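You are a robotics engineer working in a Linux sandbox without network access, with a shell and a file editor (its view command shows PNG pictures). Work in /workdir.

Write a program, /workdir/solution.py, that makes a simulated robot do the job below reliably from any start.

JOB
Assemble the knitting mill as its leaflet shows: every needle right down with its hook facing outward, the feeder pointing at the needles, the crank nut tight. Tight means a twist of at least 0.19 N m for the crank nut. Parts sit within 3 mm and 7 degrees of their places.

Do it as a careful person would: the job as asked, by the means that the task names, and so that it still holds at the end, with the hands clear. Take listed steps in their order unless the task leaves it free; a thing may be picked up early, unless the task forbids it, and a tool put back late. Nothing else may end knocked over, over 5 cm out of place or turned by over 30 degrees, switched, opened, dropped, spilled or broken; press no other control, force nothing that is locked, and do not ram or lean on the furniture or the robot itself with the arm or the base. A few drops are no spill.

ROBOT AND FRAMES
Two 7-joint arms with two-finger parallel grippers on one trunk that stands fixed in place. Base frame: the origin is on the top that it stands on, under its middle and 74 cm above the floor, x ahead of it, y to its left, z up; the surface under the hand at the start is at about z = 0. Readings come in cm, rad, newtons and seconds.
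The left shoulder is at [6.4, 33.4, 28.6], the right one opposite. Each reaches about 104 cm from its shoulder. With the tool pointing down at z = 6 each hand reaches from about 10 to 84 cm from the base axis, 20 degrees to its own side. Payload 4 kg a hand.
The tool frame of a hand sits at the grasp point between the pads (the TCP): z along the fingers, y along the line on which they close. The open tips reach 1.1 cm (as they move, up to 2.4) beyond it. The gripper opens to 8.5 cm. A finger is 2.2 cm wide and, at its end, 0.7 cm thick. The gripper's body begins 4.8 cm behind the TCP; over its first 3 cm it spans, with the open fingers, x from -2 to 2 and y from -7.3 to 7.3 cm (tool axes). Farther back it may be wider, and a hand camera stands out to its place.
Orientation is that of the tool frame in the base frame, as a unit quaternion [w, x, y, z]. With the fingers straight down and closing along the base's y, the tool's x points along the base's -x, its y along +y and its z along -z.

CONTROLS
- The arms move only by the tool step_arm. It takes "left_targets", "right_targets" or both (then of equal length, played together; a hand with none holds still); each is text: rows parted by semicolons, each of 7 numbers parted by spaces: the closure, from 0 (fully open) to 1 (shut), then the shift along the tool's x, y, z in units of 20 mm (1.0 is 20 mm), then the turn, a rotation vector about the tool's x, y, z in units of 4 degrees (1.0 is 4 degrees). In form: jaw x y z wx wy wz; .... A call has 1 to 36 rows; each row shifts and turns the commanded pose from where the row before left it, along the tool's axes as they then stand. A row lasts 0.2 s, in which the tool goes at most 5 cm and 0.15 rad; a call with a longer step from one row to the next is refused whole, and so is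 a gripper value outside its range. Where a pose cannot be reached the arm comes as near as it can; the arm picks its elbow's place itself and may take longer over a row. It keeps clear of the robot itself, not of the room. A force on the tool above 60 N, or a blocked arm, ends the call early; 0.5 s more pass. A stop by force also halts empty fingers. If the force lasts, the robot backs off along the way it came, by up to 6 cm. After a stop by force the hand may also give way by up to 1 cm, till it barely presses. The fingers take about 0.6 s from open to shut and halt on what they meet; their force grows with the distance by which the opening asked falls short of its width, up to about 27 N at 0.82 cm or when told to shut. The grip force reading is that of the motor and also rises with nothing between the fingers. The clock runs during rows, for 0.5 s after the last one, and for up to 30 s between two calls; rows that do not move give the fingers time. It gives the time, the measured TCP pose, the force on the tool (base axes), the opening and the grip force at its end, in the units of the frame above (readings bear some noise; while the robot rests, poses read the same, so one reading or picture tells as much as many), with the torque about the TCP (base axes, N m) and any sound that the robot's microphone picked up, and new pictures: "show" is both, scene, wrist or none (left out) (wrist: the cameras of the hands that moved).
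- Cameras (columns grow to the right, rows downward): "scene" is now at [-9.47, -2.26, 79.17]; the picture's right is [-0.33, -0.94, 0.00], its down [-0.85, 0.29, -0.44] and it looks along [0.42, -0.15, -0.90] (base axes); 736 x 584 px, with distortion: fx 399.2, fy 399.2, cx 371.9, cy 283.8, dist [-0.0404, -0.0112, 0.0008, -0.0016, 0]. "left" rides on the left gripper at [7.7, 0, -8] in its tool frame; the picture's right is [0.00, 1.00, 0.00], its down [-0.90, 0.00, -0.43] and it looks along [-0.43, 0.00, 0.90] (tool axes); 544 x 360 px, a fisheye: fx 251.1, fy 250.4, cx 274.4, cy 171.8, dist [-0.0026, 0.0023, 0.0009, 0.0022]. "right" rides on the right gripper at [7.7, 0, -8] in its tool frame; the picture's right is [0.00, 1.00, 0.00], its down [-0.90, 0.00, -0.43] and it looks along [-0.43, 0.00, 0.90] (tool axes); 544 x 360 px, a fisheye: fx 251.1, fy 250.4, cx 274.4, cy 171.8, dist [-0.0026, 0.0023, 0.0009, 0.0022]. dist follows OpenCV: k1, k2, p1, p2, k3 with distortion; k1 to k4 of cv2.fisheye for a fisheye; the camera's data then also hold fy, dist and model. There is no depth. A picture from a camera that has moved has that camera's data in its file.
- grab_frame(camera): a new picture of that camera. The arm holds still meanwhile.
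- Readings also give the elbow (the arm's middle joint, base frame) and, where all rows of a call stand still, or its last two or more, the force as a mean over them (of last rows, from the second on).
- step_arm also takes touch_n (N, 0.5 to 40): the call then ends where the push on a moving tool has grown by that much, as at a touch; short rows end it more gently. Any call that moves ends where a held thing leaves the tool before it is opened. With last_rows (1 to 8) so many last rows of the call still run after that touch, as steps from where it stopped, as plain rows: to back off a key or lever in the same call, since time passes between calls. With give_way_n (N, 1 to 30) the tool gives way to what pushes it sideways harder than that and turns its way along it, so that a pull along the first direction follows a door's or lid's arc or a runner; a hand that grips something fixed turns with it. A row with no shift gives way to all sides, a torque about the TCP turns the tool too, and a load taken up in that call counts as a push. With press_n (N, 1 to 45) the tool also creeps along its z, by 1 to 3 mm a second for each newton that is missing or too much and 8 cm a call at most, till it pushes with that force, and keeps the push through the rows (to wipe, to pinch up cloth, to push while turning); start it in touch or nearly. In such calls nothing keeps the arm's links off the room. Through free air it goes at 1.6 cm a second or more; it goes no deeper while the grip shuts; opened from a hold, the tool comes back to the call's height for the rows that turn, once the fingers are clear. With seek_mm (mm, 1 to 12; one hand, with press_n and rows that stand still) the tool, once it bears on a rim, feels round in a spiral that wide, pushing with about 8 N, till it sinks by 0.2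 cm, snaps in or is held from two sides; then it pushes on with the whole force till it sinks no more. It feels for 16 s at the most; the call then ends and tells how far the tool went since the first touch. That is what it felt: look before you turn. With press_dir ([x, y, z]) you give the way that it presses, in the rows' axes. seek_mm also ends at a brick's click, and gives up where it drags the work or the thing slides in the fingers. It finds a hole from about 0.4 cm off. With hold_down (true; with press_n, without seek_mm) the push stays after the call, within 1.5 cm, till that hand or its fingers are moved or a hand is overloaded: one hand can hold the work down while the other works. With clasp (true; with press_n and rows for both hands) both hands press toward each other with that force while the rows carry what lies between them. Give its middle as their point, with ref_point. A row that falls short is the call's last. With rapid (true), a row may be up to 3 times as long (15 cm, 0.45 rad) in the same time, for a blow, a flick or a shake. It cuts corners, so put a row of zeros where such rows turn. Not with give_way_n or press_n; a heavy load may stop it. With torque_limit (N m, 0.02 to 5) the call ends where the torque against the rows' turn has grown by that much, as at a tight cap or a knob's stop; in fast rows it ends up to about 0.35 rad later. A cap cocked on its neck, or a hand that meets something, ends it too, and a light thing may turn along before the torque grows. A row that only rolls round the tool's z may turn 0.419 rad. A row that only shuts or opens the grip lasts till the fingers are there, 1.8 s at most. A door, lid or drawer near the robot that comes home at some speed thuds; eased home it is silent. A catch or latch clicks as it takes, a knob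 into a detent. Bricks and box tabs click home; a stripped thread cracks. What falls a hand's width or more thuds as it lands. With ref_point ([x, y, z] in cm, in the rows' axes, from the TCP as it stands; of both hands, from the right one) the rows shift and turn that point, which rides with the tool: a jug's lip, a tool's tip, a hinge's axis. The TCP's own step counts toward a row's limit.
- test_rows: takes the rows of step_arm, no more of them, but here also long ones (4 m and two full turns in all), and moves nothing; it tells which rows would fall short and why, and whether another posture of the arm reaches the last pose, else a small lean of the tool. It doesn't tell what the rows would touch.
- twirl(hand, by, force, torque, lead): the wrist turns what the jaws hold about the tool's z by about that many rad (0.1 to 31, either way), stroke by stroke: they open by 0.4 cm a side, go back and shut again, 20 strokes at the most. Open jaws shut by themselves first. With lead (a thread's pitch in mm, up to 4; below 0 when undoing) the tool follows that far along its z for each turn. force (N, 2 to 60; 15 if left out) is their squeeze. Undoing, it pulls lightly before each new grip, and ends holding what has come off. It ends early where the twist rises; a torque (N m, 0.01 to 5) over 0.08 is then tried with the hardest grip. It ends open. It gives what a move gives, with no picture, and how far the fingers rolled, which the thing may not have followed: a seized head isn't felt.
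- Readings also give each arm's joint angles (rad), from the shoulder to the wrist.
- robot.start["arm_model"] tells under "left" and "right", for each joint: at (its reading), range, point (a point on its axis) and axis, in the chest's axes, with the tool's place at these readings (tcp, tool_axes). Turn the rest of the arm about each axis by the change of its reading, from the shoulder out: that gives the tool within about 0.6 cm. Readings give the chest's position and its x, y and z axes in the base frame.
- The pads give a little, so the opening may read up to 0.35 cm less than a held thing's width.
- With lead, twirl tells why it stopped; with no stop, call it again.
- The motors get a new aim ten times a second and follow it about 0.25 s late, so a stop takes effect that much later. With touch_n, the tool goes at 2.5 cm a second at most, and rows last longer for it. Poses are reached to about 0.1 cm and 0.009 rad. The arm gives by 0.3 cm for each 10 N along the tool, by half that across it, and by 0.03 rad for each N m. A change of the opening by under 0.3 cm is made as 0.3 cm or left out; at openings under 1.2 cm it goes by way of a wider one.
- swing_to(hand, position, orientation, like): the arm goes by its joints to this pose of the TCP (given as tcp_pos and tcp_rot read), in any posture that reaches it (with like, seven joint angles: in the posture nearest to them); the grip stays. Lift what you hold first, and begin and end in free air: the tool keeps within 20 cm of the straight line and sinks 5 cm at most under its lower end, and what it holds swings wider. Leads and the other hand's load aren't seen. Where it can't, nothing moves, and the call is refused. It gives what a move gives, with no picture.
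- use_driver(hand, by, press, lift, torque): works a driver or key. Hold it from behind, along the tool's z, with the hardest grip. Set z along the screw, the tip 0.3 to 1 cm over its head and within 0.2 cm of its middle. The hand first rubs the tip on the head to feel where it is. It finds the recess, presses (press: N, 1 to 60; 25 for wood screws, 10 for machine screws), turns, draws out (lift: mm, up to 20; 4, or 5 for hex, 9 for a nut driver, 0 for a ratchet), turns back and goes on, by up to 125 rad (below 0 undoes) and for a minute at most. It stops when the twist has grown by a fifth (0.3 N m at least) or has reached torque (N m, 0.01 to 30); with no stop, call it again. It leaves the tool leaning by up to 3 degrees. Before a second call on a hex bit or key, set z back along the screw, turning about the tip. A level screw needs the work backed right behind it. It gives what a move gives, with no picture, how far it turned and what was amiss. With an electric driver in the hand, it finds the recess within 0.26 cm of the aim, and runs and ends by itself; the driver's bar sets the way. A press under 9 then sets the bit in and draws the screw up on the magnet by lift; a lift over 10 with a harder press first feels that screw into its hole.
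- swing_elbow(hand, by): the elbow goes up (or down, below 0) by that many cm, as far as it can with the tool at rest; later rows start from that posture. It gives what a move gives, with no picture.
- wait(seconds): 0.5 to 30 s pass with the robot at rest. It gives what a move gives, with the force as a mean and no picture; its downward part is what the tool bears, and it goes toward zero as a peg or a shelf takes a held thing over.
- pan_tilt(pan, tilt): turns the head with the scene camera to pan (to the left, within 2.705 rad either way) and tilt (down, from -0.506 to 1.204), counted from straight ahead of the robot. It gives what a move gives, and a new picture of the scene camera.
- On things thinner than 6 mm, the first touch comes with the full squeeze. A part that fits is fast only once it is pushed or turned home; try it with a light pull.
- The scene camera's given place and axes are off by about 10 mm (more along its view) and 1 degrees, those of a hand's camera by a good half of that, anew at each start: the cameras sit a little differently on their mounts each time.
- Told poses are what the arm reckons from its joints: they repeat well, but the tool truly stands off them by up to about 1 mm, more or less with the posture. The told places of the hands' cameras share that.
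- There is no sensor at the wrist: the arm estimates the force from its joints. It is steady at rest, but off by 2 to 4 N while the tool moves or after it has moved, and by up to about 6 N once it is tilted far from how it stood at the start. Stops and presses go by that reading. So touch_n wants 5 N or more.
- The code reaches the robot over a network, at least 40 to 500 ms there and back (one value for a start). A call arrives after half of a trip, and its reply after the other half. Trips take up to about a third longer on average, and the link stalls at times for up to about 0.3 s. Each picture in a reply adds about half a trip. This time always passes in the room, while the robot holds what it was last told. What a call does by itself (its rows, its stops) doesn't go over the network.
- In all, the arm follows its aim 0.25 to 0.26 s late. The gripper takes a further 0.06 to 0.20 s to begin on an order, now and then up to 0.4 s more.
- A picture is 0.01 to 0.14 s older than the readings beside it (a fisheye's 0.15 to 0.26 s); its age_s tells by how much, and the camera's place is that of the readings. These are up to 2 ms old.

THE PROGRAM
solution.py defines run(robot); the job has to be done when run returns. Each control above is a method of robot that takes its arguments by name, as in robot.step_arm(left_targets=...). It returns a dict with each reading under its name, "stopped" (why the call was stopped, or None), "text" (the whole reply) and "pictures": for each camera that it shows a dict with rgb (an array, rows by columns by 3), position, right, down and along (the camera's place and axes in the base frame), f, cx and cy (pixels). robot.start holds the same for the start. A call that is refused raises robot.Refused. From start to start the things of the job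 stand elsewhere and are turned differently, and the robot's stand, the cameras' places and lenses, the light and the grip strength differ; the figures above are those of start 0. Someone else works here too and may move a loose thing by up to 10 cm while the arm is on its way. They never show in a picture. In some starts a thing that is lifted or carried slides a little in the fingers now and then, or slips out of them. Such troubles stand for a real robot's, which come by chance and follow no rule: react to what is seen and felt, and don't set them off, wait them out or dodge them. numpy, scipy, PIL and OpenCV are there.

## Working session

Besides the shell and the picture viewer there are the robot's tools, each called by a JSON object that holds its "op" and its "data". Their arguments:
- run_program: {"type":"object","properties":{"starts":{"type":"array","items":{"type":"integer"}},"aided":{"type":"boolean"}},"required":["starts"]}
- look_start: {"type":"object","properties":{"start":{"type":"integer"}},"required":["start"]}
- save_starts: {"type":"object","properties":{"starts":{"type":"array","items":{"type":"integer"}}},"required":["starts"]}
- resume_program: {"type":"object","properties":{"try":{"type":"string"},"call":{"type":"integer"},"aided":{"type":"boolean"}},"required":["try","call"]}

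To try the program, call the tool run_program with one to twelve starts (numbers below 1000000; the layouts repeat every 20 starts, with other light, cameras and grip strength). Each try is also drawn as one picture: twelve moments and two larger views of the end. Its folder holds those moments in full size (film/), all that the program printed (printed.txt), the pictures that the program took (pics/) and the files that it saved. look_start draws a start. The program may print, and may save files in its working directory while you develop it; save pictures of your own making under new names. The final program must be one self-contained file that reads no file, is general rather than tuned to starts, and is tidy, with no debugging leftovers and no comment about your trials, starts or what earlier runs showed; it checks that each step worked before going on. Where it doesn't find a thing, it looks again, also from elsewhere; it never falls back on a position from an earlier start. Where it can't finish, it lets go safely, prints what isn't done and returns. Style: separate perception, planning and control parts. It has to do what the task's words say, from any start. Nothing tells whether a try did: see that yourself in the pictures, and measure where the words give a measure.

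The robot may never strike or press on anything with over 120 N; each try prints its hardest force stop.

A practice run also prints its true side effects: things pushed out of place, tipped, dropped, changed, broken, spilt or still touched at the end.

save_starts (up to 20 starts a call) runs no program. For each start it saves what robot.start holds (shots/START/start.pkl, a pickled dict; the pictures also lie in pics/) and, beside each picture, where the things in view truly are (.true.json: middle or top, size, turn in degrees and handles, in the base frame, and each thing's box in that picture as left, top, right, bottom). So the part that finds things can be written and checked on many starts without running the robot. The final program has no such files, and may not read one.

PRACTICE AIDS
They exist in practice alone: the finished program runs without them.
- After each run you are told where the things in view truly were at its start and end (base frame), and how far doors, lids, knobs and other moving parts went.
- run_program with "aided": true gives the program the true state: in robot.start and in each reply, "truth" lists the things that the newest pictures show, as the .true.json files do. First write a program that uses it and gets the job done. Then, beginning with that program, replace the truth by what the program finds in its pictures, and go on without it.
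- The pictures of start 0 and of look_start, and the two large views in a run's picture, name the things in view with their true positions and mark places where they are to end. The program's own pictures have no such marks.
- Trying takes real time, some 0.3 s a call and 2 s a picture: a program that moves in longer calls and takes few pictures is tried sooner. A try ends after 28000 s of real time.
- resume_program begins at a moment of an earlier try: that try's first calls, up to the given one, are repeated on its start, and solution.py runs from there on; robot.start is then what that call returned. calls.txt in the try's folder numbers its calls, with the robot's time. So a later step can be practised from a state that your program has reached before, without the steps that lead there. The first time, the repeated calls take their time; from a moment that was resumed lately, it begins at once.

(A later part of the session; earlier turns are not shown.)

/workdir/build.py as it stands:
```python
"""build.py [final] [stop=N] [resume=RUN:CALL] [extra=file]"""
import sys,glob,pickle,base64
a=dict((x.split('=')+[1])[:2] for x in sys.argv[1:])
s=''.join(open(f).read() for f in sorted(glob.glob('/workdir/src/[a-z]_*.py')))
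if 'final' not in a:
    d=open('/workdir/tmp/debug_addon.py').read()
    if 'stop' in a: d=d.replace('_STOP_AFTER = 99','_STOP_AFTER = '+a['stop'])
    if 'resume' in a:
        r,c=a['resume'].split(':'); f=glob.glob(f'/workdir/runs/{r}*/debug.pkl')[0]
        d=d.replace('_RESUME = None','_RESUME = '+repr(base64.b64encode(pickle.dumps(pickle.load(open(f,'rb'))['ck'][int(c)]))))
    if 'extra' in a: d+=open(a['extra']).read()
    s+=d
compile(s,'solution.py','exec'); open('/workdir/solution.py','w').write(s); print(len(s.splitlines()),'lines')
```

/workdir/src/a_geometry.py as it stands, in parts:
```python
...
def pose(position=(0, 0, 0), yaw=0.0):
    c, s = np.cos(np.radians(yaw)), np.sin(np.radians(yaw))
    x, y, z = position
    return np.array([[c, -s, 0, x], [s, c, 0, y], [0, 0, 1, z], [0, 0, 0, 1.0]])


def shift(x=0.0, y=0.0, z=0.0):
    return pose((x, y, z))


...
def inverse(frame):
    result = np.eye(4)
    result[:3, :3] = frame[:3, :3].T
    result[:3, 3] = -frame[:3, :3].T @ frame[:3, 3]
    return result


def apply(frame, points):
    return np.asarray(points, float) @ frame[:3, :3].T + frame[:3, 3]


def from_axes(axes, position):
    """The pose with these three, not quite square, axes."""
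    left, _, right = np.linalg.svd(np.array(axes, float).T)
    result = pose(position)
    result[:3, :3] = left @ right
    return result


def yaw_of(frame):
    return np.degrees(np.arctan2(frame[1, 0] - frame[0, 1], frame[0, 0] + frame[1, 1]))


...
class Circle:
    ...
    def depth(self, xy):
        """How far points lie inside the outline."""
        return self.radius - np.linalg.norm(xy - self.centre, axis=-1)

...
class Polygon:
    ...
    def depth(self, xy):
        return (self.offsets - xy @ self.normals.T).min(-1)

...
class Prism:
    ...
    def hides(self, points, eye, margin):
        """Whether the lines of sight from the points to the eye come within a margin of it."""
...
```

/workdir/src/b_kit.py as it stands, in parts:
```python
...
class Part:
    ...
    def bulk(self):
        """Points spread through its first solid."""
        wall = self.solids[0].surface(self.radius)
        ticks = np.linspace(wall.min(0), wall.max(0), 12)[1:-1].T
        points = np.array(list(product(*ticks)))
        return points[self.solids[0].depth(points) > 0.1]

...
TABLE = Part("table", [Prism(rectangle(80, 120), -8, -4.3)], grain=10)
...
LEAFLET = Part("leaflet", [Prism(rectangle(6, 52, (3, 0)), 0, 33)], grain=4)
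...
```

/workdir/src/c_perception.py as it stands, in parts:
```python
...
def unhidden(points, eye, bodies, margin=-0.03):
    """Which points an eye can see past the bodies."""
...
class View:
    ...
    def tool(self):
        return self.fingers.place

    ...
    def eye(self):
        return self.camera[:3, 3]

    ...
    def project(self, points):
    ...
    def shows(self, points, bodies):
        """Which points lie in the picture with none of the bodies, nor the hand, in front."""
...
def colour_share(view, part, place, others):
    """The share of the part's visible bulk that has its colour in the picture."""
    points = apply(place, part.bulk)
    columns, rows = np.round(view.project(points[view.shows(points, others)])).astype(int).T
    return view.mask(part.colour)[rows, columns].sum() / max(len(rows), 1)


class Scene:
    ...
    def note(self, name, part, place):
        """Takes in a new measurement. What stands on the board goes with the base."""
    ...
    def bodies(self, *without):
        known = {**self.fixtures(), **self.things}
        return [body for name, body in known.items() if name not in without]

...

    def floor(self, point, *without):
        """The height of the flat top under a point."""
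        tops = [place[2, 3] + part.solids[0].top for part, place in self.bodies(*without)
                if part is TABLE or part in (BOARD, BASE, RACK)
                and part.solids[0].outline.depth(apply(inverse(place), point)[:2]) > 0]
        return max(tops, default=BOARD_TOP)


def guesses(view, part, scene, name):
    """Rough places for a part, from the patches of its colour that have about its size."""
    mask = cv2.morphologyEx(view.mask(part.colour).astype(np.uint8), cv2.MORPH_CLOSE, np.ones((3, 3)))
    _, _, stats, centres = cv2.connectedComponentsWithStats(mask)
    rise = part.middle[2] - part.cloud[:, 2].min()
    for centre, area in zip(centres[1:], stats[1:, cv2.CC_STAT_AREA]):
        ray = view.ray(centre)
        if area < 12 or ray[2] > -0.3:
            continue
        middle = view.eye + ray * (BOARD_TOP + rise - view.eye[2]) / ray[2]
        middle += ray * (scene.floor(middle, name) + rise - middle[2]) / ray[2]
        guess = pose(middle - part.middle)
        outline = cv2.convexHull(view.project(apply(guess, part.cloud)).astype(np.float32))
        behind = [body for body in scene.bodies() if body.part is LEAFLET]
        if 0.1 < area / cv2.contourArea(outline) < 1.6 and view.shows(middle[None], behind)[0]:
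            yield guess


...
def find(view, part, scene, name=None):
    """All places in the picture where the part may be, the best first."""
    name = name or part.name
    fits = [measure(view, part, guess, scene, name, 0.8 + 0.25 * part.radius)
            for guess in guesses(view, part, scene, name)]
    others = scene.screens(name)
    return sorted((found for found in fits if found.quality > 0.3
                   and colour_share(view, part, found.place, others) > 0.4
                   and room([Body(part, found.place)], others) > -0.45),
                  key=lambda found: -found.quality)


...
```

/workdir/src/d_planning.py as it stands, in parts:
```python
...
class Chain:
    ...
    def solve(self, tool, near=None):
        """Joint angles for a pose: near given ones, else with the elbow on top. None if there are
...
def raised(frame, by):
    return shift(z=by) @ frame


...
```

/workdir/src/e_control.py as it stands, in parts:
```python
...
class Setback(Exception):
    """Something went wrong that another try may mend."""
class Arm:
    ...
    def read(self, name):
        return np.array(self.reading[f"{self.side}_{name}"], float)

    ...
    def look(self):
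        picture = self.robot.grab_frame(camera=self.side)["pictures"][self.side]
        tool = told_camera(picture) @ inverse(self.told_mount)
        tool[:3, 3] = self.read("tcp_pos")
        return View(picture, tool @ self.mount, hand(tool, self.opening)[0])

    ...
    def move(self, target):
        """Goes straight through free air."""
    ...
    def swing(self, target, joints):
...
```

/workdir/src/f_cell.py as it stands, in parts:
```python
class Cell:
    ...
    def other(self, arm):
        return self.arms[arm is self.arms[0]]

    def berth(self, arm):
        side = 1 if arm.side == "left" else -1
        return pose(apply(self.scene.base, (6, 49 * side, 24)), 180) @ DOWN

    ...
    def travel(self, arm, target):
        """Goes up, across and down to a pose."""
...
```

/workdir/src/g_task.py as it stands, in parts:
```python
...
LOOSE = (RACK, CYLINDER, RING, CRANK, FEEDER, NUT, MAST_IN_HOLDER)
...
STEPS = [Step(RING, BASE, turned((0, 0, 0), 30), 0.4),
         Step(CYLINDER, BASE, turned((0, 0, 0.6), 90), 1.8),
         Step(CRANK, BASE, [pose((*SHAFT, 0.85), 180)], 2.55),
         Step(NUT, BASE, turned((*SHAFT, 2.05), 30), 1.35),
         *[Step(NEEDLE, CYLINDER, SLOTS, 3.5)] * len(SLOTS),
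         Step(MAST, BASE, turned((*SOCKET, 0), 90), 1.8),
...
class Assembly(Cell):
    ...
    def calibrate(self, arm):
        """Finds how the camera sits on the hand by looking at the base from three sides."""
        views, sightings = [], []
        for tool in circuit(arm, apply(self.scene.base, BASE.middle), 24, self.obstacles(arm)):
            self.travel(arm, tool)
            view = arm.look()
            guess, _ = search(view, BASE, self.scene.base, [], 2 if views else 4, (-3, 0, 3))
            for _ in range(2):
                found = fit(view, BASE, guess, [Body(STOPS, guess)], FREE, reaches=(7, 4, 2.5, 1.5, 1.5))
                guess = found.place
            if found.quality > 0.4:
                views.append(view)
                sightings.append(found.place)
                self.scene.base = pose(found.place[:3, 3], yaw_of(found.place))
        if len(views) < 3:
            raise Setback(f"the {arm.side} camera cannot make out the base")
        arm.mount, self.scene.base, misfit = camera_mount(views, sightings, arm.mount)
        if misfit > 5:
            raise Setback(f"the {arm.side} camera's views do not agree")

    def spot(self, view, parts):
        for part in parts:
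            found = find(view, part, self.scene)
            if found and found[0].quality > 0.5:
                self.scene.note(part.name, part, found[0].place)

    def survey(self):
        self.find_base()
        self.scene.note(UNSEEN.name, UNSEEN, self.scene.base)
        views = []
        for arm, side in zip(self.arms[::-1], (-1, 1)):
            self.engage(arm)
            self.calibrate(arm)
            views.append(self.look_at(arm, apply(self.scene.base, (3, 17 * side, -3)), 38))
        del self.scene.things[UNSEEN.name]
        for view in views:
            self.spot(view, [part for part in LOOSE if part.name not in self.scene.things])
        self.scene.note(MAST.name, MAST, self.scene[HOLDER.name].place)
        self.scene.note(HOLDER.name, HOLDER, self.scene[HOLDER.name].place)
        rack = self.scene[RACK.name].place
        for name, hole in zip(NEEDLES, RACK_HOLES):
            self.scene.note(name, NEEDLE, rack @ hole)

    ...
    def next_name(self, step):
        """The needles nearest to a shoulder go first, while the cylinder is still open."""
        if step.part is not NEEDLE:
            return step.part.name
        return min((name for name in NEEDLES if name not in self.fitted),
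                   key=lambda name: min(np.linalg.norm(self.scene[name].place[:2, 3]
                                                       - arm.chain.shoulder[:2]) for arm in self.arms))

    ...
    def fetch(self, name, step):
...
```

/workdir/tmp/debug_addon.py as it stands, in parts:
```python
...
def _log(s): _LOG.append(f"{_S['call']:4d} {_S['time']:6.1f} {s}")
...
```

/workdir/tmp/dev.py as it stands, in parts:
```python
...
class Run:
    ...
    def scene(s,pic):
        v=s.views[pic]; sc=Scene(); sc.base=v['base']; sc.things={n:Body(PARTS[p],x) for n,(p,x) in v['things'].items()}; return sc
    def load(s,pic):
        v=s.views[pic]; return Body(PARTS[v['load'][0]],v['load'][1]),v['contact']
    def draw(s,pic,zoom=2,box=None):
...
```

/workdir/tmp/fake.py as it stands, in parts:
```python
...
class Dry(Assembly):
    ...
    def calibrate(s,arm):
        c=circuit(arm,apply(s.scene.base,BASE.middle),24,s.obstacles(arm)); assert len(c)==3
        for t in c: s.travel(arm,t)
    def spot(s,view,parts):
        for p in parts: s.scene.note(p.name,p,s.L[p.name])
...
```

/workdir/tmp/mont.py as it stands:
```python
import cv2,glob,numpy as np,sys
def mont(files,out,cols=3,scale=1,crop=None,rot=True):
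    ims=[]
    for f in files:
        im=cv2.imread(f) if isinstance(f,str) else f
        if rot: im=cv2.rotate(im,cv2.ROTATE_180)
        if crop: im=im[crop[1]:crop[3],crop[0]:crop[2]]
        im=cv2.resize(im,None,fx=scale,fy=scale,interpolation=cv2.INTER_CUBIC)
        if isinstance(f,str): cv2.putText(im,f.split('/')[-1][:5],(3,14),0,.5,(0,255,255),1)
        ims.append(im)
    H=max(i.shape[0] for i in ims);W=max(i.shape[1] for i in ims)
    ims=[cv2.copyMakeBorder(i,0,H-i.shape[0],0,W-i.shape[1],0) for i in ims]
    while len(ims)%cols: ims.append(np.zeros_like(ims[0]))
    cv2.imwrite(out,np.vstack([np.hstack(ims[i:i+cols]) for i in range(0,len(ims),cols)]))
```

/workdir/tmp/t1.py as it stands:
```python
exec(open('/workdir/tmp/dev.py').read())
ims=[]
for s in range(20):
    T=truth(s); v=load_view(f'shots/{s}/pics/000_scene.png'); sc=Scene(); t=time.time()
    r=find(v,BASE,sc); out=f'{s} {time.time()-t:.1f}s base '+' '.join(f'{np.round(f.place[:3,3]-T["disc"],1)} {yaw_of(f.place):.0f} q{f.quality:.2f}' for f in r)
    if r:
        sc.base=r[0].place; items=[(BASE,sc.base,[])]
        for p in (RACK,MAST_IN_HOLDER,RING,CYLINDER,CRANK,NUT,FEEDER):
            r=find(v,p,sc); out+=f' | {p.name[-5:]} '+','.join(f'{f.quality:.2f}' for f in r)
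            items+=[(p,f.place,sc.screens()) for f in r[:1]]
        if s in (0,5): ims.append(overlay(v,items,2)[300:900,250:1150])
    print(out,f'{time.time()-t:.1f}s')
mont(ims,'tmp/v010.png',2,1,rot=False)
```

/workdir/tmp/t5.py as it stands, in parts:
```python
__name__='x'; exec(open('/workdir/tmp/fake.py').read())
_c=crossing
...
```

```bash
cd /workdir && cat > lg <<'E'
#!/bin/bash
# lg RUN [from to] [all]
f=$(ls -d /workdir/runs/$1*)/log.txt
awk -v a=${2:-0} -v b=${3:-99999} '$1 ~ /^[0-9]+$/ && $1>=a && $1<=b' $f | { if [ -z "$4" ]; then grep -v '   \. '; else grep -v '   \. pic'; fi; } | sed -E 's/^ *([0-9]+) +[0-9.]+ +/\1 /; s/ 0\.[0-9]s$//; s/-0\.00/0/g; s/ 0\.00/ 0/g; s/\[0\.00/[0/; s/([ [-])0\./\1./g; s/needle cylinder/cyl/; s/stopped by a touch: the push grew by as much as was asked/TOUCH/' | cut -c1-${W:-150}
E
chmod +x lg; ./lg 011 10; python - <<'E'
exec(open('tmp/dev.py').read())
r=Run('011'); mont([r.draw(p,2,(60,20,500,340)) for p in (4,8)],'tmp/v014.png',2,1,rot=False)
E
```

```text
12 fit p5 base q0.96 n479 (32.06 3.55 4.23 y-.0 t0.1) d[.05 .06 -.07 -.08 -.10 .25]
12 fit p5 base q0.96 n478 (32.06 3.55 4.23 y-.0 t0.1) d[0 0 0 0 0 0]
14 fit p6 base q0.95 n516 (32.22 3.68 4.25 y0.1 t0.4) d[.01 -.02 .02 -.08 -.44 .06]
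14 fit p6 base q0.95 n516 (32.22 3.68 4.25 y0.1 t0.4) d[0 0 0 0 0 0]
16 fit p7 base q0.94 n487 (32.10 3.82 4.25 y0.0 t0.2) d[.04 -.02 .01 .22 -.05 -.03]
16 fit p7 base q0.94 n487 (32.10 3.82 4.25 y0.0 t0.2) d[0 0 0 0 0 0]
16 mount d[-.03 .04 -.02 -.20 -.11 -.05] base (32.08 3.69 4.30 y0.0 t0.0) misfit .8
18 find p4 needle rack q0.95 n110 (28.16 -24.84 1.01 y-.3 t0.0) 
18 find p4 cyl none
18 find p4 cam ring none
18 find p4 crank q0.83 n29 (45.96 -9.87 1.11 y-89.8 t0.0) 
18 find p4 yarn feeder q1.00 n16 (46.00 -.39 1.06 y-89.3 t0.0) 
18 find p4 crank nut q0.90 n20 (45.78 -22.90 1.06 y0.0 t0.0) 
18 find p4 crank nut q0.57 n14 (-39.26 1.28 .08 y-.1 t0.0) 
18 find p4 mast holder none
18 find p8 cyl q0.98 n114 (21.11 29.30 .99 y-29.0 t0.0) 
18 find p8 cam ring q0.99 n174 (41.52 25.22 1.11 y0.0 t0.0) 
18 find p8 mast holder none
18 Traceback (most recent call last):
18 END wall 36s cpu 4s
```

View /workdir/tmp/v014.png

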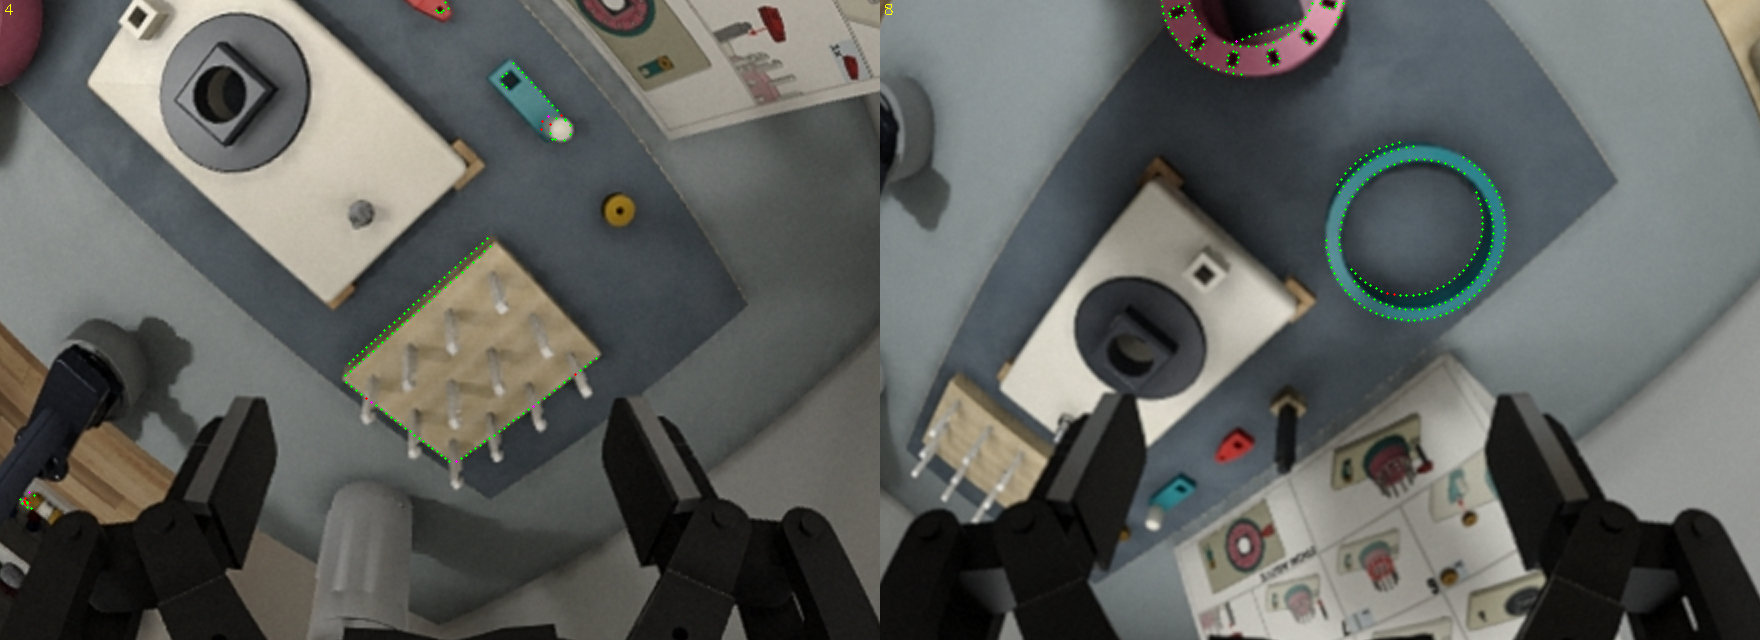

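```bash
cd /workdir && python - <<'E'
p='src/c_perception.py'; s=open(p).read()
s=s.replace('''    points = apply(place, part.bulk)
    columns, rows = np.round(view.project(points[view.shows(points, others)])).astype(int).T
''','''    eye = apply(inverse(place), view.eye)
    hidden = [solid.hides(part.bulk, eye, -0.03) for solid in part.solids[1:] if solid.top > 5]
    points = apply(place, part.bulk[~np.any(hidden, axis=0)] if hidden else part.bulk)
    columns, rows = np.round(view.project(points[view.shows(points, others)])).astype(int).T
''')
s=s.replace('''    rise = part.middle[2] - part.cloud[:, 2].min()
''','''    core = part.bulk.mean(0)
    rise = core[2] - part.cloud[:, 2].min()
''')
s=s.replace('''        guess = pose(middle - part.middle)
        outline = cv2.convexHull(view.project(apply(guess, part.cloud)).astype(np.float32))
        behind = [body for body in scene.bodies() if body.part is LEAFLET]
        if 0.1 < area / cv2.contourArea(outline) < 1.6 and view.shows(middle[None], behind)[0]:
            yield guess
''','''        guess = pose(middle - core)
        outline = cv2.convexHull(view.project(apply(guess, part.bulk)).astype(np.float32))
        if 0.12 < area / cv2.contourArea(outline) < 2.8 and scene.admits(middle, view.eye):
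            yield guess
''')
s=s.replace('''    def floor(self, point, *without):''','''    def admits(self, point, eye):
        """Whether a point is over the table, and not a picture on the leaflet."""
        if self.base is None:
            return True
        return (TABLE.solids[0].outline.depth(apply(inverse(self.base), point)[:2]) > 0
                and unhidden(point[None], eye, [self[LEAFLET.name]])[0])

    def floor(self, point, *without):''')
s=s.replace('''def guesses(view''','''def merit(found):
    return found.quality * found.count / (found.count + 10)


def guesses(view''')
s=s.replace('''                  key=lambda found: -found.quality)''','''                  key=merit, reverse=True)''')
open(p,'w').write(s)
p='src/g_task.py'; s=open(p).read()
s=s.replace('''            raise Setback(f"the {arm.side} camera's views do not agree")
''','''            raise Setback(f"the {arm.side} camera's views do not agree")
        for view in views:
            view.camera = view.tool @ arm.mount
        return views
''')
s=s.replace('''    def spot(self, view, parts):
        for part in parts:
            found = find(view, part, self.scene)
            if found and found[0].quality > 0.5:
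                self.scene.note(part.name, part, found[0].place)
''','''    def spot(self, views, parts):
        for part in parts:
            found = [each for view in views for each in find(view, part, self.scene)]
            if found and max(map(merit, found)) > 0.45:
                self.scene.note(part.name, part, max(found, key=merit).place)
''')
s=s.replace('''            self.calibrate(arm)
''','''            views += self.calibrate(arm)
''')
s=s.replace('''        for view in views:
            self.spot(view, [part for part in LOOSE if part.name not in self.scene.things])
''','''        self.spot(views, LOOSE)
''')
open(p,'w').write(s)
p='tmp/fake.py'; s=open(p).read()
s=s.replace("for t in c: s.travel(arm,t)","for t in c: s.travel(arm,t)\n        return []"); open(p,'w').write(s)
E
cat > tmp/t8.py <<'E'
exec(open('/workdir/tmp/dev.py').read())
r=Run(sys.argv[1]); sc=r.scene(8); sc.things={}; vs=[r.view(p) for p in range(1,9)]
ck=r.ck[min(r.ck)]
for i,v in enumerate(vs): v.camera=v.tool@ck['arms'][1 if i<4 else 0]['mount']
for p in LOOSE:
    t=time.time(); F=[(i+1,f) for i,v in enumerate(vs) for f in find(v,p,sc)]; F.sort(key=lambda f:-merit(f[1]))
    print(p.name,f'{time.time()-t:.1f}s',' | '.join(f'{i} {merit(f):.2f} {f.place[:2,3]}' for i,f in F[:6]))
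    if F: sc.note(p.name,p,F[0][1].place)
E
python tmp/t8.py 011; python tmp/t1.py | cut -c1-170 | head -8
```

```text
needle rack 2.5s 4 0.88 [ 28.16 -24.84] | 6 0.85 [ 28.35 -24.83] | 2 0.85 [ 28.07 -24.93] | 3 0.82 [ 28.04 -24.97] | 8 0.59 [ 26.62 -26.39]
needle cylinder 0.9s 8 0.90 [21.11 29.3 ] | 5 0.78 [21.02 29.6 ] | 6 0.76 [21.04 29.44] | 4 0.75 [21.02 29.44] | 1 0.72 [21.17 29.4 ] | 3 0.67 [20.95 29.45]
cam ring 0.3s 8 0.93 [41.52 25.22] | 5 0.90 [41.52 25.15] | 1 0.88 [41.61 25.05] | 2 0.86 [41.59 25.11]
crank 1.4s 1 0.79 [45.86 -9.89] | 6 0.73 [46.   -9.66] | 7 0.72 [45.94 -9.69] | 8 0.68 [45.94 -9.69] | 3 0.67 [45.82 -9.71] | 4 0.62 [45.96 -9.87]
yarn feeder 1.0s 5 0.83 [46.06 -0.28] | 3 0.81 [45.96 -0.4 ] | 1 0.80 [45.97 -0.43] | 7 0.79 [46.05 -0.28] | 6 0.78 [46.06 -0.29] | 8 0.66 [45.98 -0.24]
crank nut 0.1s 6 0.62 [ 45.89 -22.81] | 7 0.61 [ 45.93 -22.88] | 3 0.61 [ 45.7  -22.93] | 4 0.60 [ 45.78 -22.9 ] | 1 0.39 [ 45.71 -22.83]
mast holder 3.1s 1 0.82 [46.07  6.6 ] | 3 0.78 [46.08  6.56] | 7 0.71 [46.18  6.7 ] | 2 0.69 [46.07  6.69] | 5 0.62 [46.17  6.82] | 8 0.60 [46.05  6.65]
0 3.3s base [-0.6  1.3  1.2] 0 q0.87 [-17.1 -33.1  -0. ] -16 q0.38 [-15.8  66.2  -0.1] 85 q0.34 |  rack 0.85,0.42 | older 0.77 |  ring 0.92 | inder 0.64 | crank 0.90 | k 
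1 2.6s base [-0.3  0.3  1.1] 0 q0.86 [ 89.9 -76.4  -0.1] -145 q0.48 |  rack 0.93 | older 0.83 |  ring 0.99 | inder 0.91 | crank 0.89 | k nut 0.84 | eeder 1.00 3.3s
2 1.8s base [2.1 1.3 0.1] -0 q0.78 [ -3.4 -25.1   0. ] -1 q0.38 [ 93.1 -81.1  -0.1] -115 q0.36 |  rack 0.88 | older 0.76,0.50,0.50 |  ring 0.97 | inder 0.92 | crank 0.90 
3 0.7s base [-1.7  1.7 -0.2] 1 q0.86 |  rack 0.97 | older 0.83 |  ring 0.93 | inder 0.91 | crank 0.83 | k nut 0.84 | eeder 0.81 1.6s
4 1.8s base [ 0.1 -0.2  0.9] 1 q0.83 [-10.4 -28.4  -0. ] 90 q0.59 |  rack  | older  |  ring 1.00 | inder 0.90 | crank 0.83 | k nut 0.84 | eeder 0.97 2.7s
5 1.3s base [-0.7  0.3  0.5] -1 q0.76 [134.3  72.8   0.1] -72 q0.54 |  rack 0.96 | older 0.81 |  ring 0.97 | inder  | crank 0.74 | k nut 0.86 | eeder 0.97 2.2s
6 1.9s base [-1.2  0.2  0.2] 1 q0.82 [52.4 16.7 -0. ] 28 q0.49 [ 92.6 -69.    0. ] 94 q0.46 |  rack 0.92,0.41 | older 0.69,0.45 |  ring 0.96 | inder 0.94 | crank 0.75 | k
7 2.0s base [ 1.3 -0.4  1.3] -0 q0.82 |  rack 0.92 | older 0.83,0.32 |  ring 0.96 | inder 0.86 | crank 0.90 | k nut 1.00 | eeder 0.91 2.6s
```

```bash
cd /workdir && python build.py stop=6
```

```text
1471 lines
```

{"op": "run_program", "data": {"starts": [2]}}

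```text
start 2: the program ran to its end; ended at 460 s after 142 calls; force stops 0; side effects: none; picture: runs/012_start2/film.png
truly, at the start (base frame, cm): cam ring middle [41.5, 25.1, 2.4], turned -90.0 degrees; needle cylinder middle [21.1, 29.2, 3.9], turned 61.0 degrees; mill needle middle [21.5, -19.9, 5.0], turned -90.0 degrees; mill needle middle [21.5, -24.9, 5.0], turned -90.0 degrees; mill needle middle [21.5, -29.9, 5.0], turned -90.0 degrees; mill needle middle [26.0, -19.9, 5.0], turned -90.0 degrees; mill needle middle [26.0, -24.9, 5.0], turned -90.0 degrees; mill needle middle [26.0, -29.9, 5.0], turned -90.0 degrees; mill needle middle [30.5, -19.9, 5.0], turned -90.0 degrees; mill needle middle [30.5, -24.9, 5.0], turned -90.0 degrees; mill needle middle [30.5, -29.9, 5.0], turned -90.0 degrees; mill needle middle [35.0, -19.9, 5.0], turned -90.0 degrees; mill needle middle [35.0, -24.9, 5.0], turned -90.0 degrees; mill needle middle [35.0, -29.9, 5.0], turned -90.0 degrees; feeder mast middle [46.0, 6.6, 6.0], turned -90.0 degrees; yarn feeder middle [46.0, -1.4, 1.7], turned -90.0 degrees
truly, at the end (base frame, cm): cam ring middle [32.0, 3.6, 5.6], turned -149.0 degrees; needle cylinder middle [31.9, 3.6, 7.7], turned 90.0 degrees; mill needle middle [21.5, -19.9, 5.0], turned -90.0 degrees; mill needle middle [27.8, 1.2, 10.9], turned -150.0 degrees; mill needle middle [29.5, -0.5, 10.9], turned -120.0 degrees; mill needle middle [26.0, -19.9, 5.0], turned -90.0 degrees; mill needle middle [26.0, -24.9, 5.0], turned -90.0 degrees; mill needle middle [26.0, -29.9, 5.0], turned -90.0 degrees; mill needle middle [30.5, -19.9, 5.0], turned -90.0 degrees; mill needle middle [30.5, -24.9, 5.0], turned -90.0 degrees; mill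 needle middle [30.5, -29.9, 5.0], turned -90.0 degrees; mill needle middle [35.0, -19.9, 5.0], turned -90.0 degrees; mill needle middle [35.0, -24.9, 5.0], turned -90.0 degrees; mill needle middle [35.0, -29.9, 5.0], turned -90.0 degrees; feeder mast middle [46.0, 6.6, 6.0], turned -90.0 degrees; yarn feeder middle [46.0, -1.4, 1.7], turned -90.0 degrees
 142  459.9 END wall 584s cpu 22s fitted 6 setbacks 0
```

```bash
cd /workdir && ./lg 012 19 999 all
```

```text
19 . swing l  [36.10 22.29 10.49] F[1 -1 1] op8.51  
20 . step_ l  [36.09 22.28 10.51] F[1 -1 1] op2.23  
21 track p9 cam ring q0.85 n351 (41.46 25.23 1.17 y-1.0 t0.0) d[-.08 -.20 .02 0 0 -1.03]
21 fit p9 cam ring q0.86 n347 (41.46 25.23 1.16 y0.5 t0.1) d[0 0 -.01 .04 -.05 1.45]
22 . step_ l  [35.97 22.18 8.60] F[-1 -1 2] op2.23  
23 . step_ l {'touch_n': 8} [35.97 22.18 4.57] F[0 0 2] op2.23  
24 . step_ l  [35.99 22.18 4.59] F[0 0 2] op0.97  
25 . step_ l  [35.97 22.17 8.62] F[-1 1 -1] op0.97  
26 . step_ l  [36.03 22.21 12.02] F[-1 -1 -2] op0.97  
27 . swing l  [26.67 6.83 11.96] F[-1 -2 0] op0.97  
28 . step_ l {'touch_n': 8} [26.64 6.85 9.41] F[-2 1 1] op0.97  
29 held p10 cam ring q0.96 n356 (32.04 3.70 5.95 y-60.4 t0.6) d[0 -.02 .04 .02 .23 .55]
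29 track p10 base q0.72 n362 (32.08 3.71 4.31 y0.0 t0.0) d[0 0 .01 0 0 .02]
30 . step_ l  [26.64 6.85 9.40] F[-1 -0 2] op0.97  
31 . step_ l {'touch_n': 8} [26.63 6.88 7.77] F[-2 -1 3] op0.97 stopped in row 6 (left hand): the force on the tool changed by as much 
32 . step_ l {'press_n': 10} [26.65 6.86 7.76] F[-3 1 11] op0.97  
33 . step_ l  [26.64 6.87 7.76] F[-2 0 3] op1.52  
34 . step_ l  [26.61 6.90 13.47] F[0 -0 1] op1.52  
35 fit p11 cam ring q0.91 n283 (32.08 3.73 4.34 y-60.0 t0.2) d[0 .02 .04 .15 -.11 -.01]
35 == CHECKPOINT step 1 cyl
35 plan cyl left w1.93 lean20 at [21.5 34.2 6.8] cam[.9 .0] seat0 1.6s
36 . swing l  [21.53 34.20 12.79] F[-1 -0 1] op1.52  
37 . step_ l  [21.55 34.20 12.79] F[-1 -0 1] op3.13  
38 track p12 cyl q0.80 n519 (21.10 29.24 1.07 y-29.1 t0.0) d[0 -.21 .12 0 0 -.11]
38 fit p12 cyl q0.79 n518 (21.10 29.25 1.08 y-29.1 t0.1) d[.01 .01 0 .11 -.04 -.03]
39 . step_ l  [21.56 34.00 10.93] F[-1 -2 2] op3.13  
40 . step_ l {'touch_n': 8} [21.57 33.98 6.96] F[0 -1 2] op3.13  
41 . step_ l  [21.55 33.97 6.96] F[-1 -1 2] op2.05  
42 . step_ l  [21.53 34.01 11.01] F[-1 0 -1] op2.05  
43 . step_ l  [21.55 33.98 15.03] F[-1 0 0] op2.05  
44 . swing l  [25.86 5.55 15.83] F[-0 2 -2] op2.05  
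45 held p13 cyl q0.75 n474 (27.82 1.22 10.06 y1.2 t0.7) d[-.03 -.03 -.03 -1.16 -.28 -.62]
45 track p13 base q0.68 n280 (32.09 3.81 4.30 y0.6 t0.0) d[.01 .10 0 0 0 .59]
46 . step_ l  [30.13 8.11 15.80] F[-2 -2 0] op2.05  
47 . step_ l {'touch_n': 8} [30.15 8.04 10.72] F[-2 -0 4] op2.05 stopped in row 13 (left hand): the force on the tool changed by as muc 
48 . step_ l {'press_n': 10} [30.15 8.03 10.72] F[-3 0 9] op2.05  
49 . step_ l  [30.15 8.05 10.71] F[-2 1 4] op2.71  
50 . step_ l  [30.17 8.03 16.54] F[-1 -1 3] op2.71  
51 fit p14 cyl q0.87 n449 (32.09 3.77 4.90 y0.0 t0.3) d[0 -.04 0 .26 -.18 -.59]
51 == CHECKPOINT step 2 crank
51 plan crank right w2.13 lean0 at [46.0 -9.8 3.9] cam[-.0 1.0] seat180
52 . swing l  [37.55 52.90 28.34] F[-2 -2 2] op2.71  
53 . swing r  [46.05 -9.76 9.88] F[-1 -1 1] op8.51  
54 . step_ r  [46.06 -9.79 9.90] F[-1 -1 1] op3.36  
55 track p15 crank q0.80 n126 (46.00 -9.71 1.40 y-90.1 t0.0) d[-.03 -.09 .20 0 0 -.67]
55 fit p15 crank q0.83 n126 (45.99 -9.79 1.29 y-90.3 t1.7) d[-.01 -.07 -.10 -1.64 .42 -.11]
56 . step_ r  [46.00 -9.95 8.07] F[-1 0 1] op3.36  
57 . step_ r {'touch_n': 8} [46.01 -9.91 4.14] F[0 -0 1] op3.36  
58 . step_ r  [46.02 -9.91 4.16] F[0 -0 2] op2.21  
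59 . step_ r  [46.02 -9.91 8.21] F[-1 -0 -0] op2.21  
60 . swing r  [32.02 -8.97 13.71] F[-1 0 0] op2.21  
61 held p16 crank q0.92 n62 (32.22 -8.96 10.93 y-179.7 t0.3) d[-.01 0 .05 -.05 .02 .31]
61 track p16 base q0.79 n182 (32.09 3.63 4.30 y-.2 t0.0) d[0 -.18 0 0 0 -.85]
62 . step_ r  [31.87 -9.12 13.73] F[-1 0 -0] op2.21  
63 . step_ r {'touch_n': 8} [31.94 -9.15 8.15] F[0 1 3] op2.21 stopped in row 13 (right hand): the force on the tool changed by as mu 
64 . step_ r {'press_n': 10} [31.94 -9.15 8.15] F[1 -0 10] op2.21  
65 . step_ r  [31.94 -9.15 8.15] F[-0 1 2] op2.83  
66 . step_ r  [31.83 -9.17 13.79] F[-1 -0 0] op2.83  
67 fit p17 crank q0.76 n117 (32.08 -9.16 5.38 y179.5 t0.5) d[.05 0 .22 .09 -.46 -.28]
67 == CHECKPOINT step 3 crank nut
67 plan crank nut right w2.4 lean0 at [45.8 -22.9 4.0] cam[-.5 .9] seat30
68 . swing r  [45.77 -22.88 10.00] F[-1 1 1] op2.83  
69 . step_ r  [45.76 -22.88 10.00] F[-1 1 1] op3.63  
70 track p18 crank nut q0.74 n46 (45.79 -22.83 1.28 y-.2 t0.0) d[.04 .02 .08 0 0 .03]
70 fit p18 crank nut q0.87 n45 (45.92 -23.03 1.04 y-.2 t5.2) d[.14 -.20 -.24 -3.98 -3.32 -.03]
71 . step_ r  [45.71 -22.85 7.85] F[-1 -1 1] op3.63  
72 . step_ r {'touch_n': 8} [45.72 -22.86 3.86] F[-1 0 1] op3.63  
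73 . step_ r  [45.73 -22.86 3.87] F[-1 0 2] op2.39  
74 . step_ r  [45.76 -22.87 7.86] F[-1 0 -1] op2.39  
75 . swing r  [32.01 -9.15 13.83] F[-0 1 0] op2.39  
76 held p19 crank nut q0.80 n56 (31.91 -9.08 11.03 y30.3 t4.5) d[.04 .02 -.02 .13 4.27 -.33]
76 track p19 base q0.84 n209 (32.05 3.64 4.30 y-.5 t0.0) d[-.04 .01 0 0 0 -.28]
77 . step_ r  [31.87 -9.06 13.88] F[-0 0 0] op2.39  
78 . step_ r {'touch_n': 8} [31.95 -9.16 9.66] F[0 1 2] op2.39 stopped in row 11 (right hand): the force on the tool changed by as mu 
79 . step_ r {'press_n': 10} [31.95 -9.16 9.66] F[1 -1 9] op2.39  
80 . twirl r {'by': 25, 'torque': .3} [31.87 -9.12 9.20] F[-1 0 0] op3.75  ['fingers rolled: 17.977']
81 . twirl r {'by': 25, 'torque': .3} [31.86 -9.15 8.80] F[-2 1 0] op3.73  ['fingers rolled: 16.057']
82 . twirl r {'by': 25, 'torque': .3} [31.90 -9.18 8.82] F[-1 2 0] op3.63 the twist at the wrist rose to the torque asked for ['fingers rolled: 4.869'
83 . step_ r  [31.90 -9.18 8.82] F[-1 2 0] op3.04  
84 . step_ r  [31.94 -9.19 14.85] F[-0 1 -0] op3.04  
85 fit p20 crank nut q0.85 n41 (31.95 -9.17 6.41 y29.5 t2.3) d[.02 -.03 .05 1.14 2.01 .01]
85 == CHECKPOINT step 4 needle
85 plan needle 1 right w0.9 lean20 at [21.6 -29.8 9.1] cam[.9 -.0] seat-120
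86 . swing r  [21.65 -29.82 15.19] F[1 1 1] op3.04  
87 . step_ r  [21.65 -29.83 15.16] F[0 1 1] op2.12  
88 fit p21 needle q0.69 n32 (21.43 -29.86 1.07 y-91.0 t0.1) d[.05 -.02 0 .01 .09 -.12]
89 . step_ r  [21.95 -29.86 13.19] F[-1 -0 0] op2.16  
90 . step_ r {'touch_n': 8} [21.91 -29.88 9.14] F[-0 0 0] op2.16  
91 . step_ r  [21.92 -29.88 9.15] F[-0 1 1] op0.92  
92 . step_ r  [21.92 -29.84 13.17] F[-0 0 0] op0.92  
93 . step_ r  [21.92 -29.86 18.01] F[0 1 -1] op0.92  
94 . swing r  [30.07 -.77 19.83] F[1 0 0] op0.92  
95 held p22 needle q0.78 n51 (29.85 -.65 11.78 y-120.7 t2.3) d[.02 .01 -.03 -.11 2.34 .11]
95 track p22 cyl q0.89 n375 (31.97 3.66 4.90 y-.4 t0.0) d[-.08 .02 0 0 0 .08]
96 . step_ r  [30.08 -.74 19.91] F[-0 1 -0] op0.92  
97 . step_ r {'touch_n': 8} [30.01 -.74 18.49] F[-1 2 1] op0.92 stopped in row 5 (right hand): the force on the tool changed by as muc 
98 . step_ r {'press_n': 10} [30.04 -.73 18.49] F[-2 0 10] op0.92  
99 . step_ r  [30.03 -.73 18.95] F[-1 1 -1] op0.92  
100 . step_ r  [30.01 -.76 19.17] F[-1 1 -1] op0.92  
101 held p23 needle q0.90 n48 (29.33 -.36 11.00 y-120.7 t1.8) d[.04 -.01 .13 -.22 -1.91 .13]
101 track p23 cyl q0.85 n392 (31.97 3.65 4.90 y-.4 t0.0) d[0 -.01 0 0 0 0]
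102 . step_ r  [29.99 -.71 19.25] F[-2 1 -0] op0.92  
103 . step_ r {'touch_n': 8} [30.00 -.74 15.03] F[-0 0 1] op0.92 stopped in row 11 (right hand): the force on the tool changed by as mu 
104 . step_ r {'press_n': 10} [30.02 -.74 15.03] F[-2 -1 9] op0.92  
105 . step_ r  [30.01 -.74 15.03] F[-0 1 0] op1.52  
106 . step_ r  [30.07 -.80 20.60] F[-2 1 -0] op1.52  
107 . step_ r  [30.04 -.78 20.78] F[-1 1 -0] op1.52  
108 fit p24 needle q0.79 n28 (29.53 -.50 6.98 y-120.8 t0.6) d[0 -.01 -.02 -.54 -.19 -.42]
108 == CHECKPOINT step 5 needle
108 plan needle 2 right w0.6 lean20 at [21.2 -24.4 8.6] cam[.0 .9] seat-150
109 . swing r  [21.17 -24.35 14.58] F[-0 0 0] op1.52  
110 . step_ r  [21.17 -24.34 14.58] F[-0 0 0] op1.79  
111 fit p25 needle q0.88 n33 (21.51 -24.64 1.07 y-89.9 t0.1) d[.04 0 0 -.12 .09 1.02]
112 . step_ r  [21.45 -24.15 12.60] F[-1 0 2] op1.79  
113 . step_ r {'touch_n': 8} [21.50 -24.19 8.61] F[-1 0 2] op1.79  
114 . step_ r  [21.50 -24.18 8.62] F[-1 1 2] op0.6  
115 . step_ r  [21.49 -24.18 12.63] F[-1 1 -1] op0.6  
116 . step_ r  [21.49 -24.19 24.00] F[-1 -1 -1] op0.6  
117 . swing r  [28.22 1.51 23.99] F[-1 -0 -0] op0.6  
118 . step_ r {'touch_n': 8} [28.21 1.53 19.37] F[0 -0 1] op0.6  
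119 held p26 needle q0.85 n41 (27.82 1.33 11.72 y-150.2 t0.3) d[.04 .01 .06 .01 .01 -.06]
119 track p26 cyl q0.96 n416 (31.99 3.62 4.90 y-.3 t0.0) d[.02 -.03 0 0 0 .16]
120 . step_ r  [28.22 1.54 19.39] F[0 -0 1] op0.6  
121 . step_ r {'touch_n': 8} [28.25 1.47 18.07] F[0 1 1] op0.6 stopped in row 5 (right hand): the force on the tool changed by as muc 
122 . step_ r {'press_n': 10} [28.28 1.50 18.07] F[-0 -0 11] op0.6  
123 . step_ r  [28.17 1.50 18.56] F[1 1 -1] op0.6  
124 . step_ r  [28.19 1.49 18.76] F[0 1 -0] op0.6  
125 held p27 needle q0.93 n44 (28.36 1.57 11.26 y-150.2 t5.6) d[-.03 -.01 -.11 -.08 5.42 .04]
125 track p27 cyl q0.94 n422 (32.01 3.61 4.89 y-.3 t0.0) d[.02 -.01 0 0 0 0]
126 . step_ r  [28.34 1.54 18.76] F[-0 1 1] op0.6  
127 . step_ r {'touch_n': 8} [28.32 1.44 18.02] F[-0 1 0] op0.6 stopped in row 4 (right hand): the force on the tool changed by as muc 
128 . step_ r {'press_n': 10} [28.38 1.56 17.97] F[-1 -1 8] op0.6  
129 . step_ r  [28.33 1.48 18.41] F[0 1 -1] op0.6  
130 . step_ r  [28.32 1.48 18.51] F[-0 2 -1] op0.6  
131 held p28 needle q0.81 n47 (27.68 1.11 10.23 y-149.7 t1.4) d[.30 .02 .73 -.18 -1.45 -.38]
131 track p28 cyl q0.92 n401 (32.01 3.61 4.89 y-.3 t0.0) d[.01 0 0 0 0 -.09]
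132 . step_ r  [28.37 1.46 19.27] F[1 2 -0] op0.6  
133 . step_ r {'touch_n': 8} [28.35 1.53 18.01] F[1 1 1] op0.6 stopped in row 5 (right hand): the force on the tool changed by as muc 
134 . step_ r {'press_n': 10} [28.34 1.57 18.00] F[1 0 10] op0.6  
135 . step_ r  [28.32 1.53 19.23] F[0 1 -1] op0.6  
136 held p29 needle q0.73 n45 (27.14 .83 10.76 y-150.6 t6.6) d[.07 .01 .21 -.28 -6.64 .22]
136 track p29 cyl q0.96 n392 (31.99 3.60 4.89 y-.3 t0.0) d[-.02 -.01 0 0 0 .06]
137 . step_ r  [28.13 1.43 19.44] F[0 0 0] op0.6  
138 . step_ r {'touch_n': 8} [28.22 1.48 14.99] F[2 1 3] op0.6  
139 . step_ r {'press_n': 10} [28.20 1.47 14.57] F[2 0 10] op0.6  
140 . step_ r  [28.20 1.45 14.56] F[-0 1 1] op1.2  
141 . step_ r  [28.10 1.41 20.19] F[-1 1 -1] op1.2  
142 fit p30 needle q1.00 n28 (27.82 1.23 6.86 y-150.1 t0.4) d[0 .01 -.13 -.31 .34 .17]
142 == CHECKPOINT step 6 needle
142 END wall 584s cpu 22s
```

```bash
cd /workdir && cat >> tmp/dev.py <<'E'
def zoomed(r,pic,point,rad=40,z=6,draw=True,g=.7):
    v=r.view(pic); c=np.round(v.project(np.array([point]))[0]).astype(int); c=np.clip(c,rad,[544-rad,360-rad])
    box=(c[0]-rad,c[1]-rad,c[0]+rad,c[1]+rad)
    if draw: im=r.draw(pic,z,box)
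    else: im=cv2.resize(np.ascontiguousarray(v.picture['rgb'][box[1]:box[3],box[0]:box[2],::-1]),None,fx=z,fy=z,interpolation=cv2.INTER_CUBIC)
    return (255*(im/255.)**g).astype(np.uint8)
E
python - <<'E'
exec(open('tmp/dev.py').read())
r=Run('012'); ims=[]
for p in (21,22,25,26,27,29):
    im=r.draw(p,4,(240,120,310,330)); ims.append((255*(im/255.)**.7).astype(np.uint8))
mont(ims,'tmp/v015.png',6,1,rot=False)
E
```

```text
(no output)
```

View /workdir/tmp/v015.png

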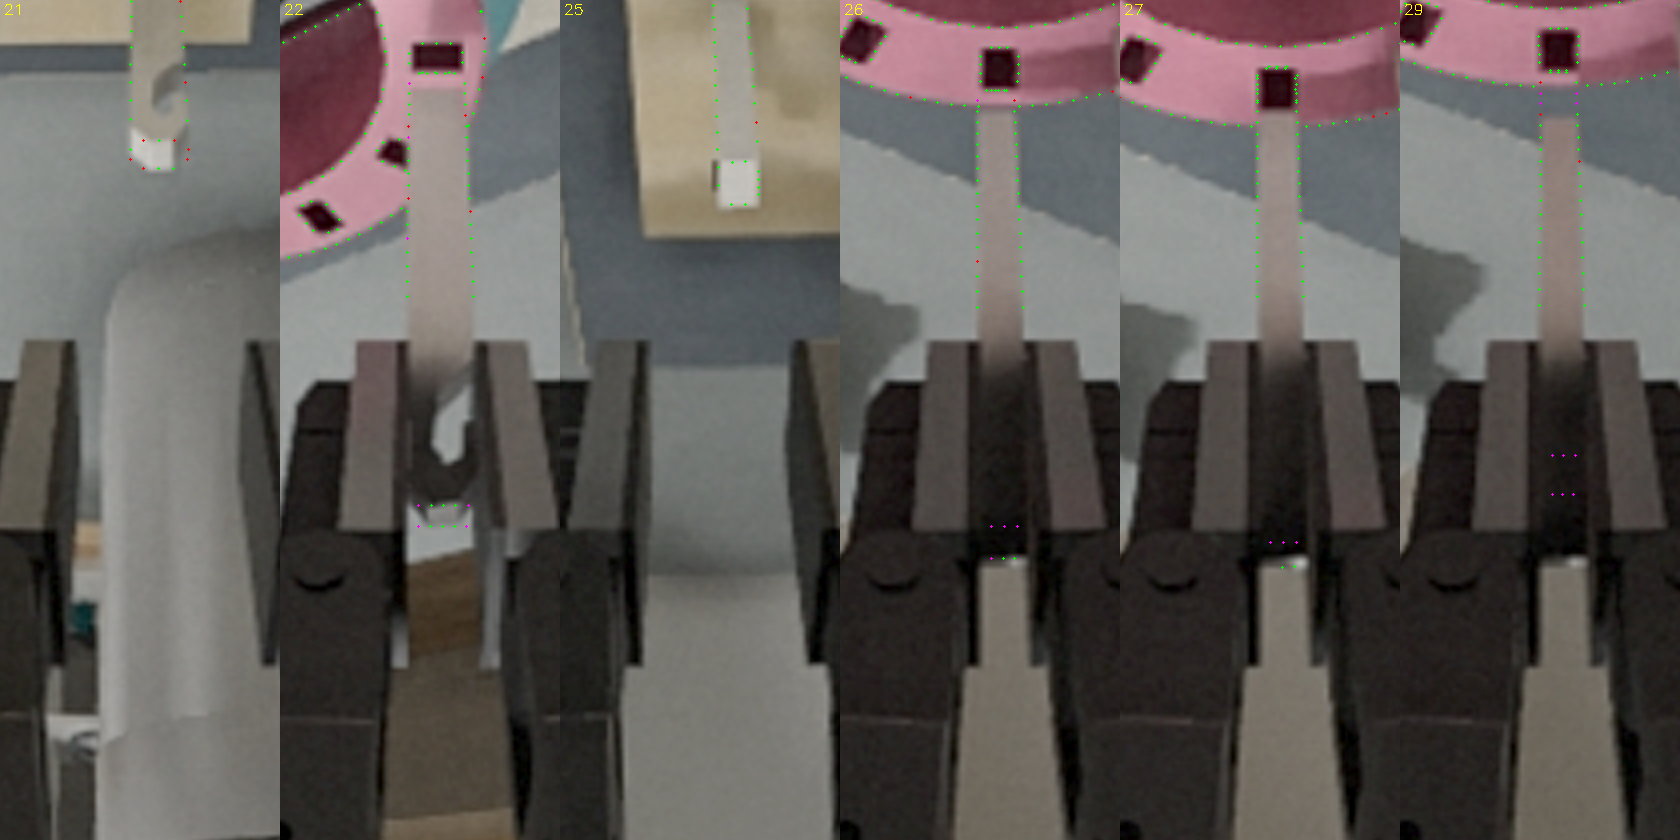

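```bash
cd /workdir
cat > tmp/x1.py <<'E'

def _exp(job):
    L, R = job.arms
    def study(step):
        name = job.next_name(step); arm, seat = job.fetch(name, step); eye = job.other(arm)
        sgn = 1 if eye is L else -1
        arm.move(raised(arm.aim, 10))
        tip = np.array([36, 0, 26.0])
        def hold(yaw): return pose(tip, yaw) @ inverse(arm.load.place)
        y0 = yaw_of(arm.aim @ arm.load.place)
        y0 = min((y0 + k for k in (0, 90, 180, 270)), key=lambda y: -hold(y)[0, 0] + 0.1 * hold(y)[1, 0] * sgn)
        job.travel(arm, hold(y0))
        side = from_axes([[0, 0, 1], [-sgn, 0, 0], [0, -sgn, 0]], tip) @ shift(-7.7, 0, 1)
        far = side @ shift(z=-14)
        from scipy.optimize import least_squares as ls
        best = None
        for j5 in (-1.5, 0, 1.5):
            for j7 in (-1.5, 0, 1.5):
                q = eye.chain.solve(far, [0, .8, 0, 1.8, j5, 1.2, j7])
                if q is not None and (best is None or np.abs(q - eye.joints).max() < np.abs(best - eye.joints).max()): best = q
        _log(f'side {best}')
        eye.swing(far, best); eye.move(side); eye.look(); arm.look()
        arm.move(hold(y0 - 90 * sgn)); eye.look()
        eye.move(raised(side, 0) @ shift(z=-2)); eye.look()
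        eye.move(far); eye.swing(job.berth(eye), eye.chain.solve(job.berth(eye)))
        return arm, seat, name
    step = STEPS[6]
    arm, seat, name = study(step)
Assembly.build = _exp
E
python build.py resume=012:142 extra=tmp/x1.py; tail -3 runs/012*/calls.txt | cut -c1-150
```

```text
1500 lines
140 458.4 s step_arm
141 459.9 s step_arm
142 460.0 s grab_frame
```

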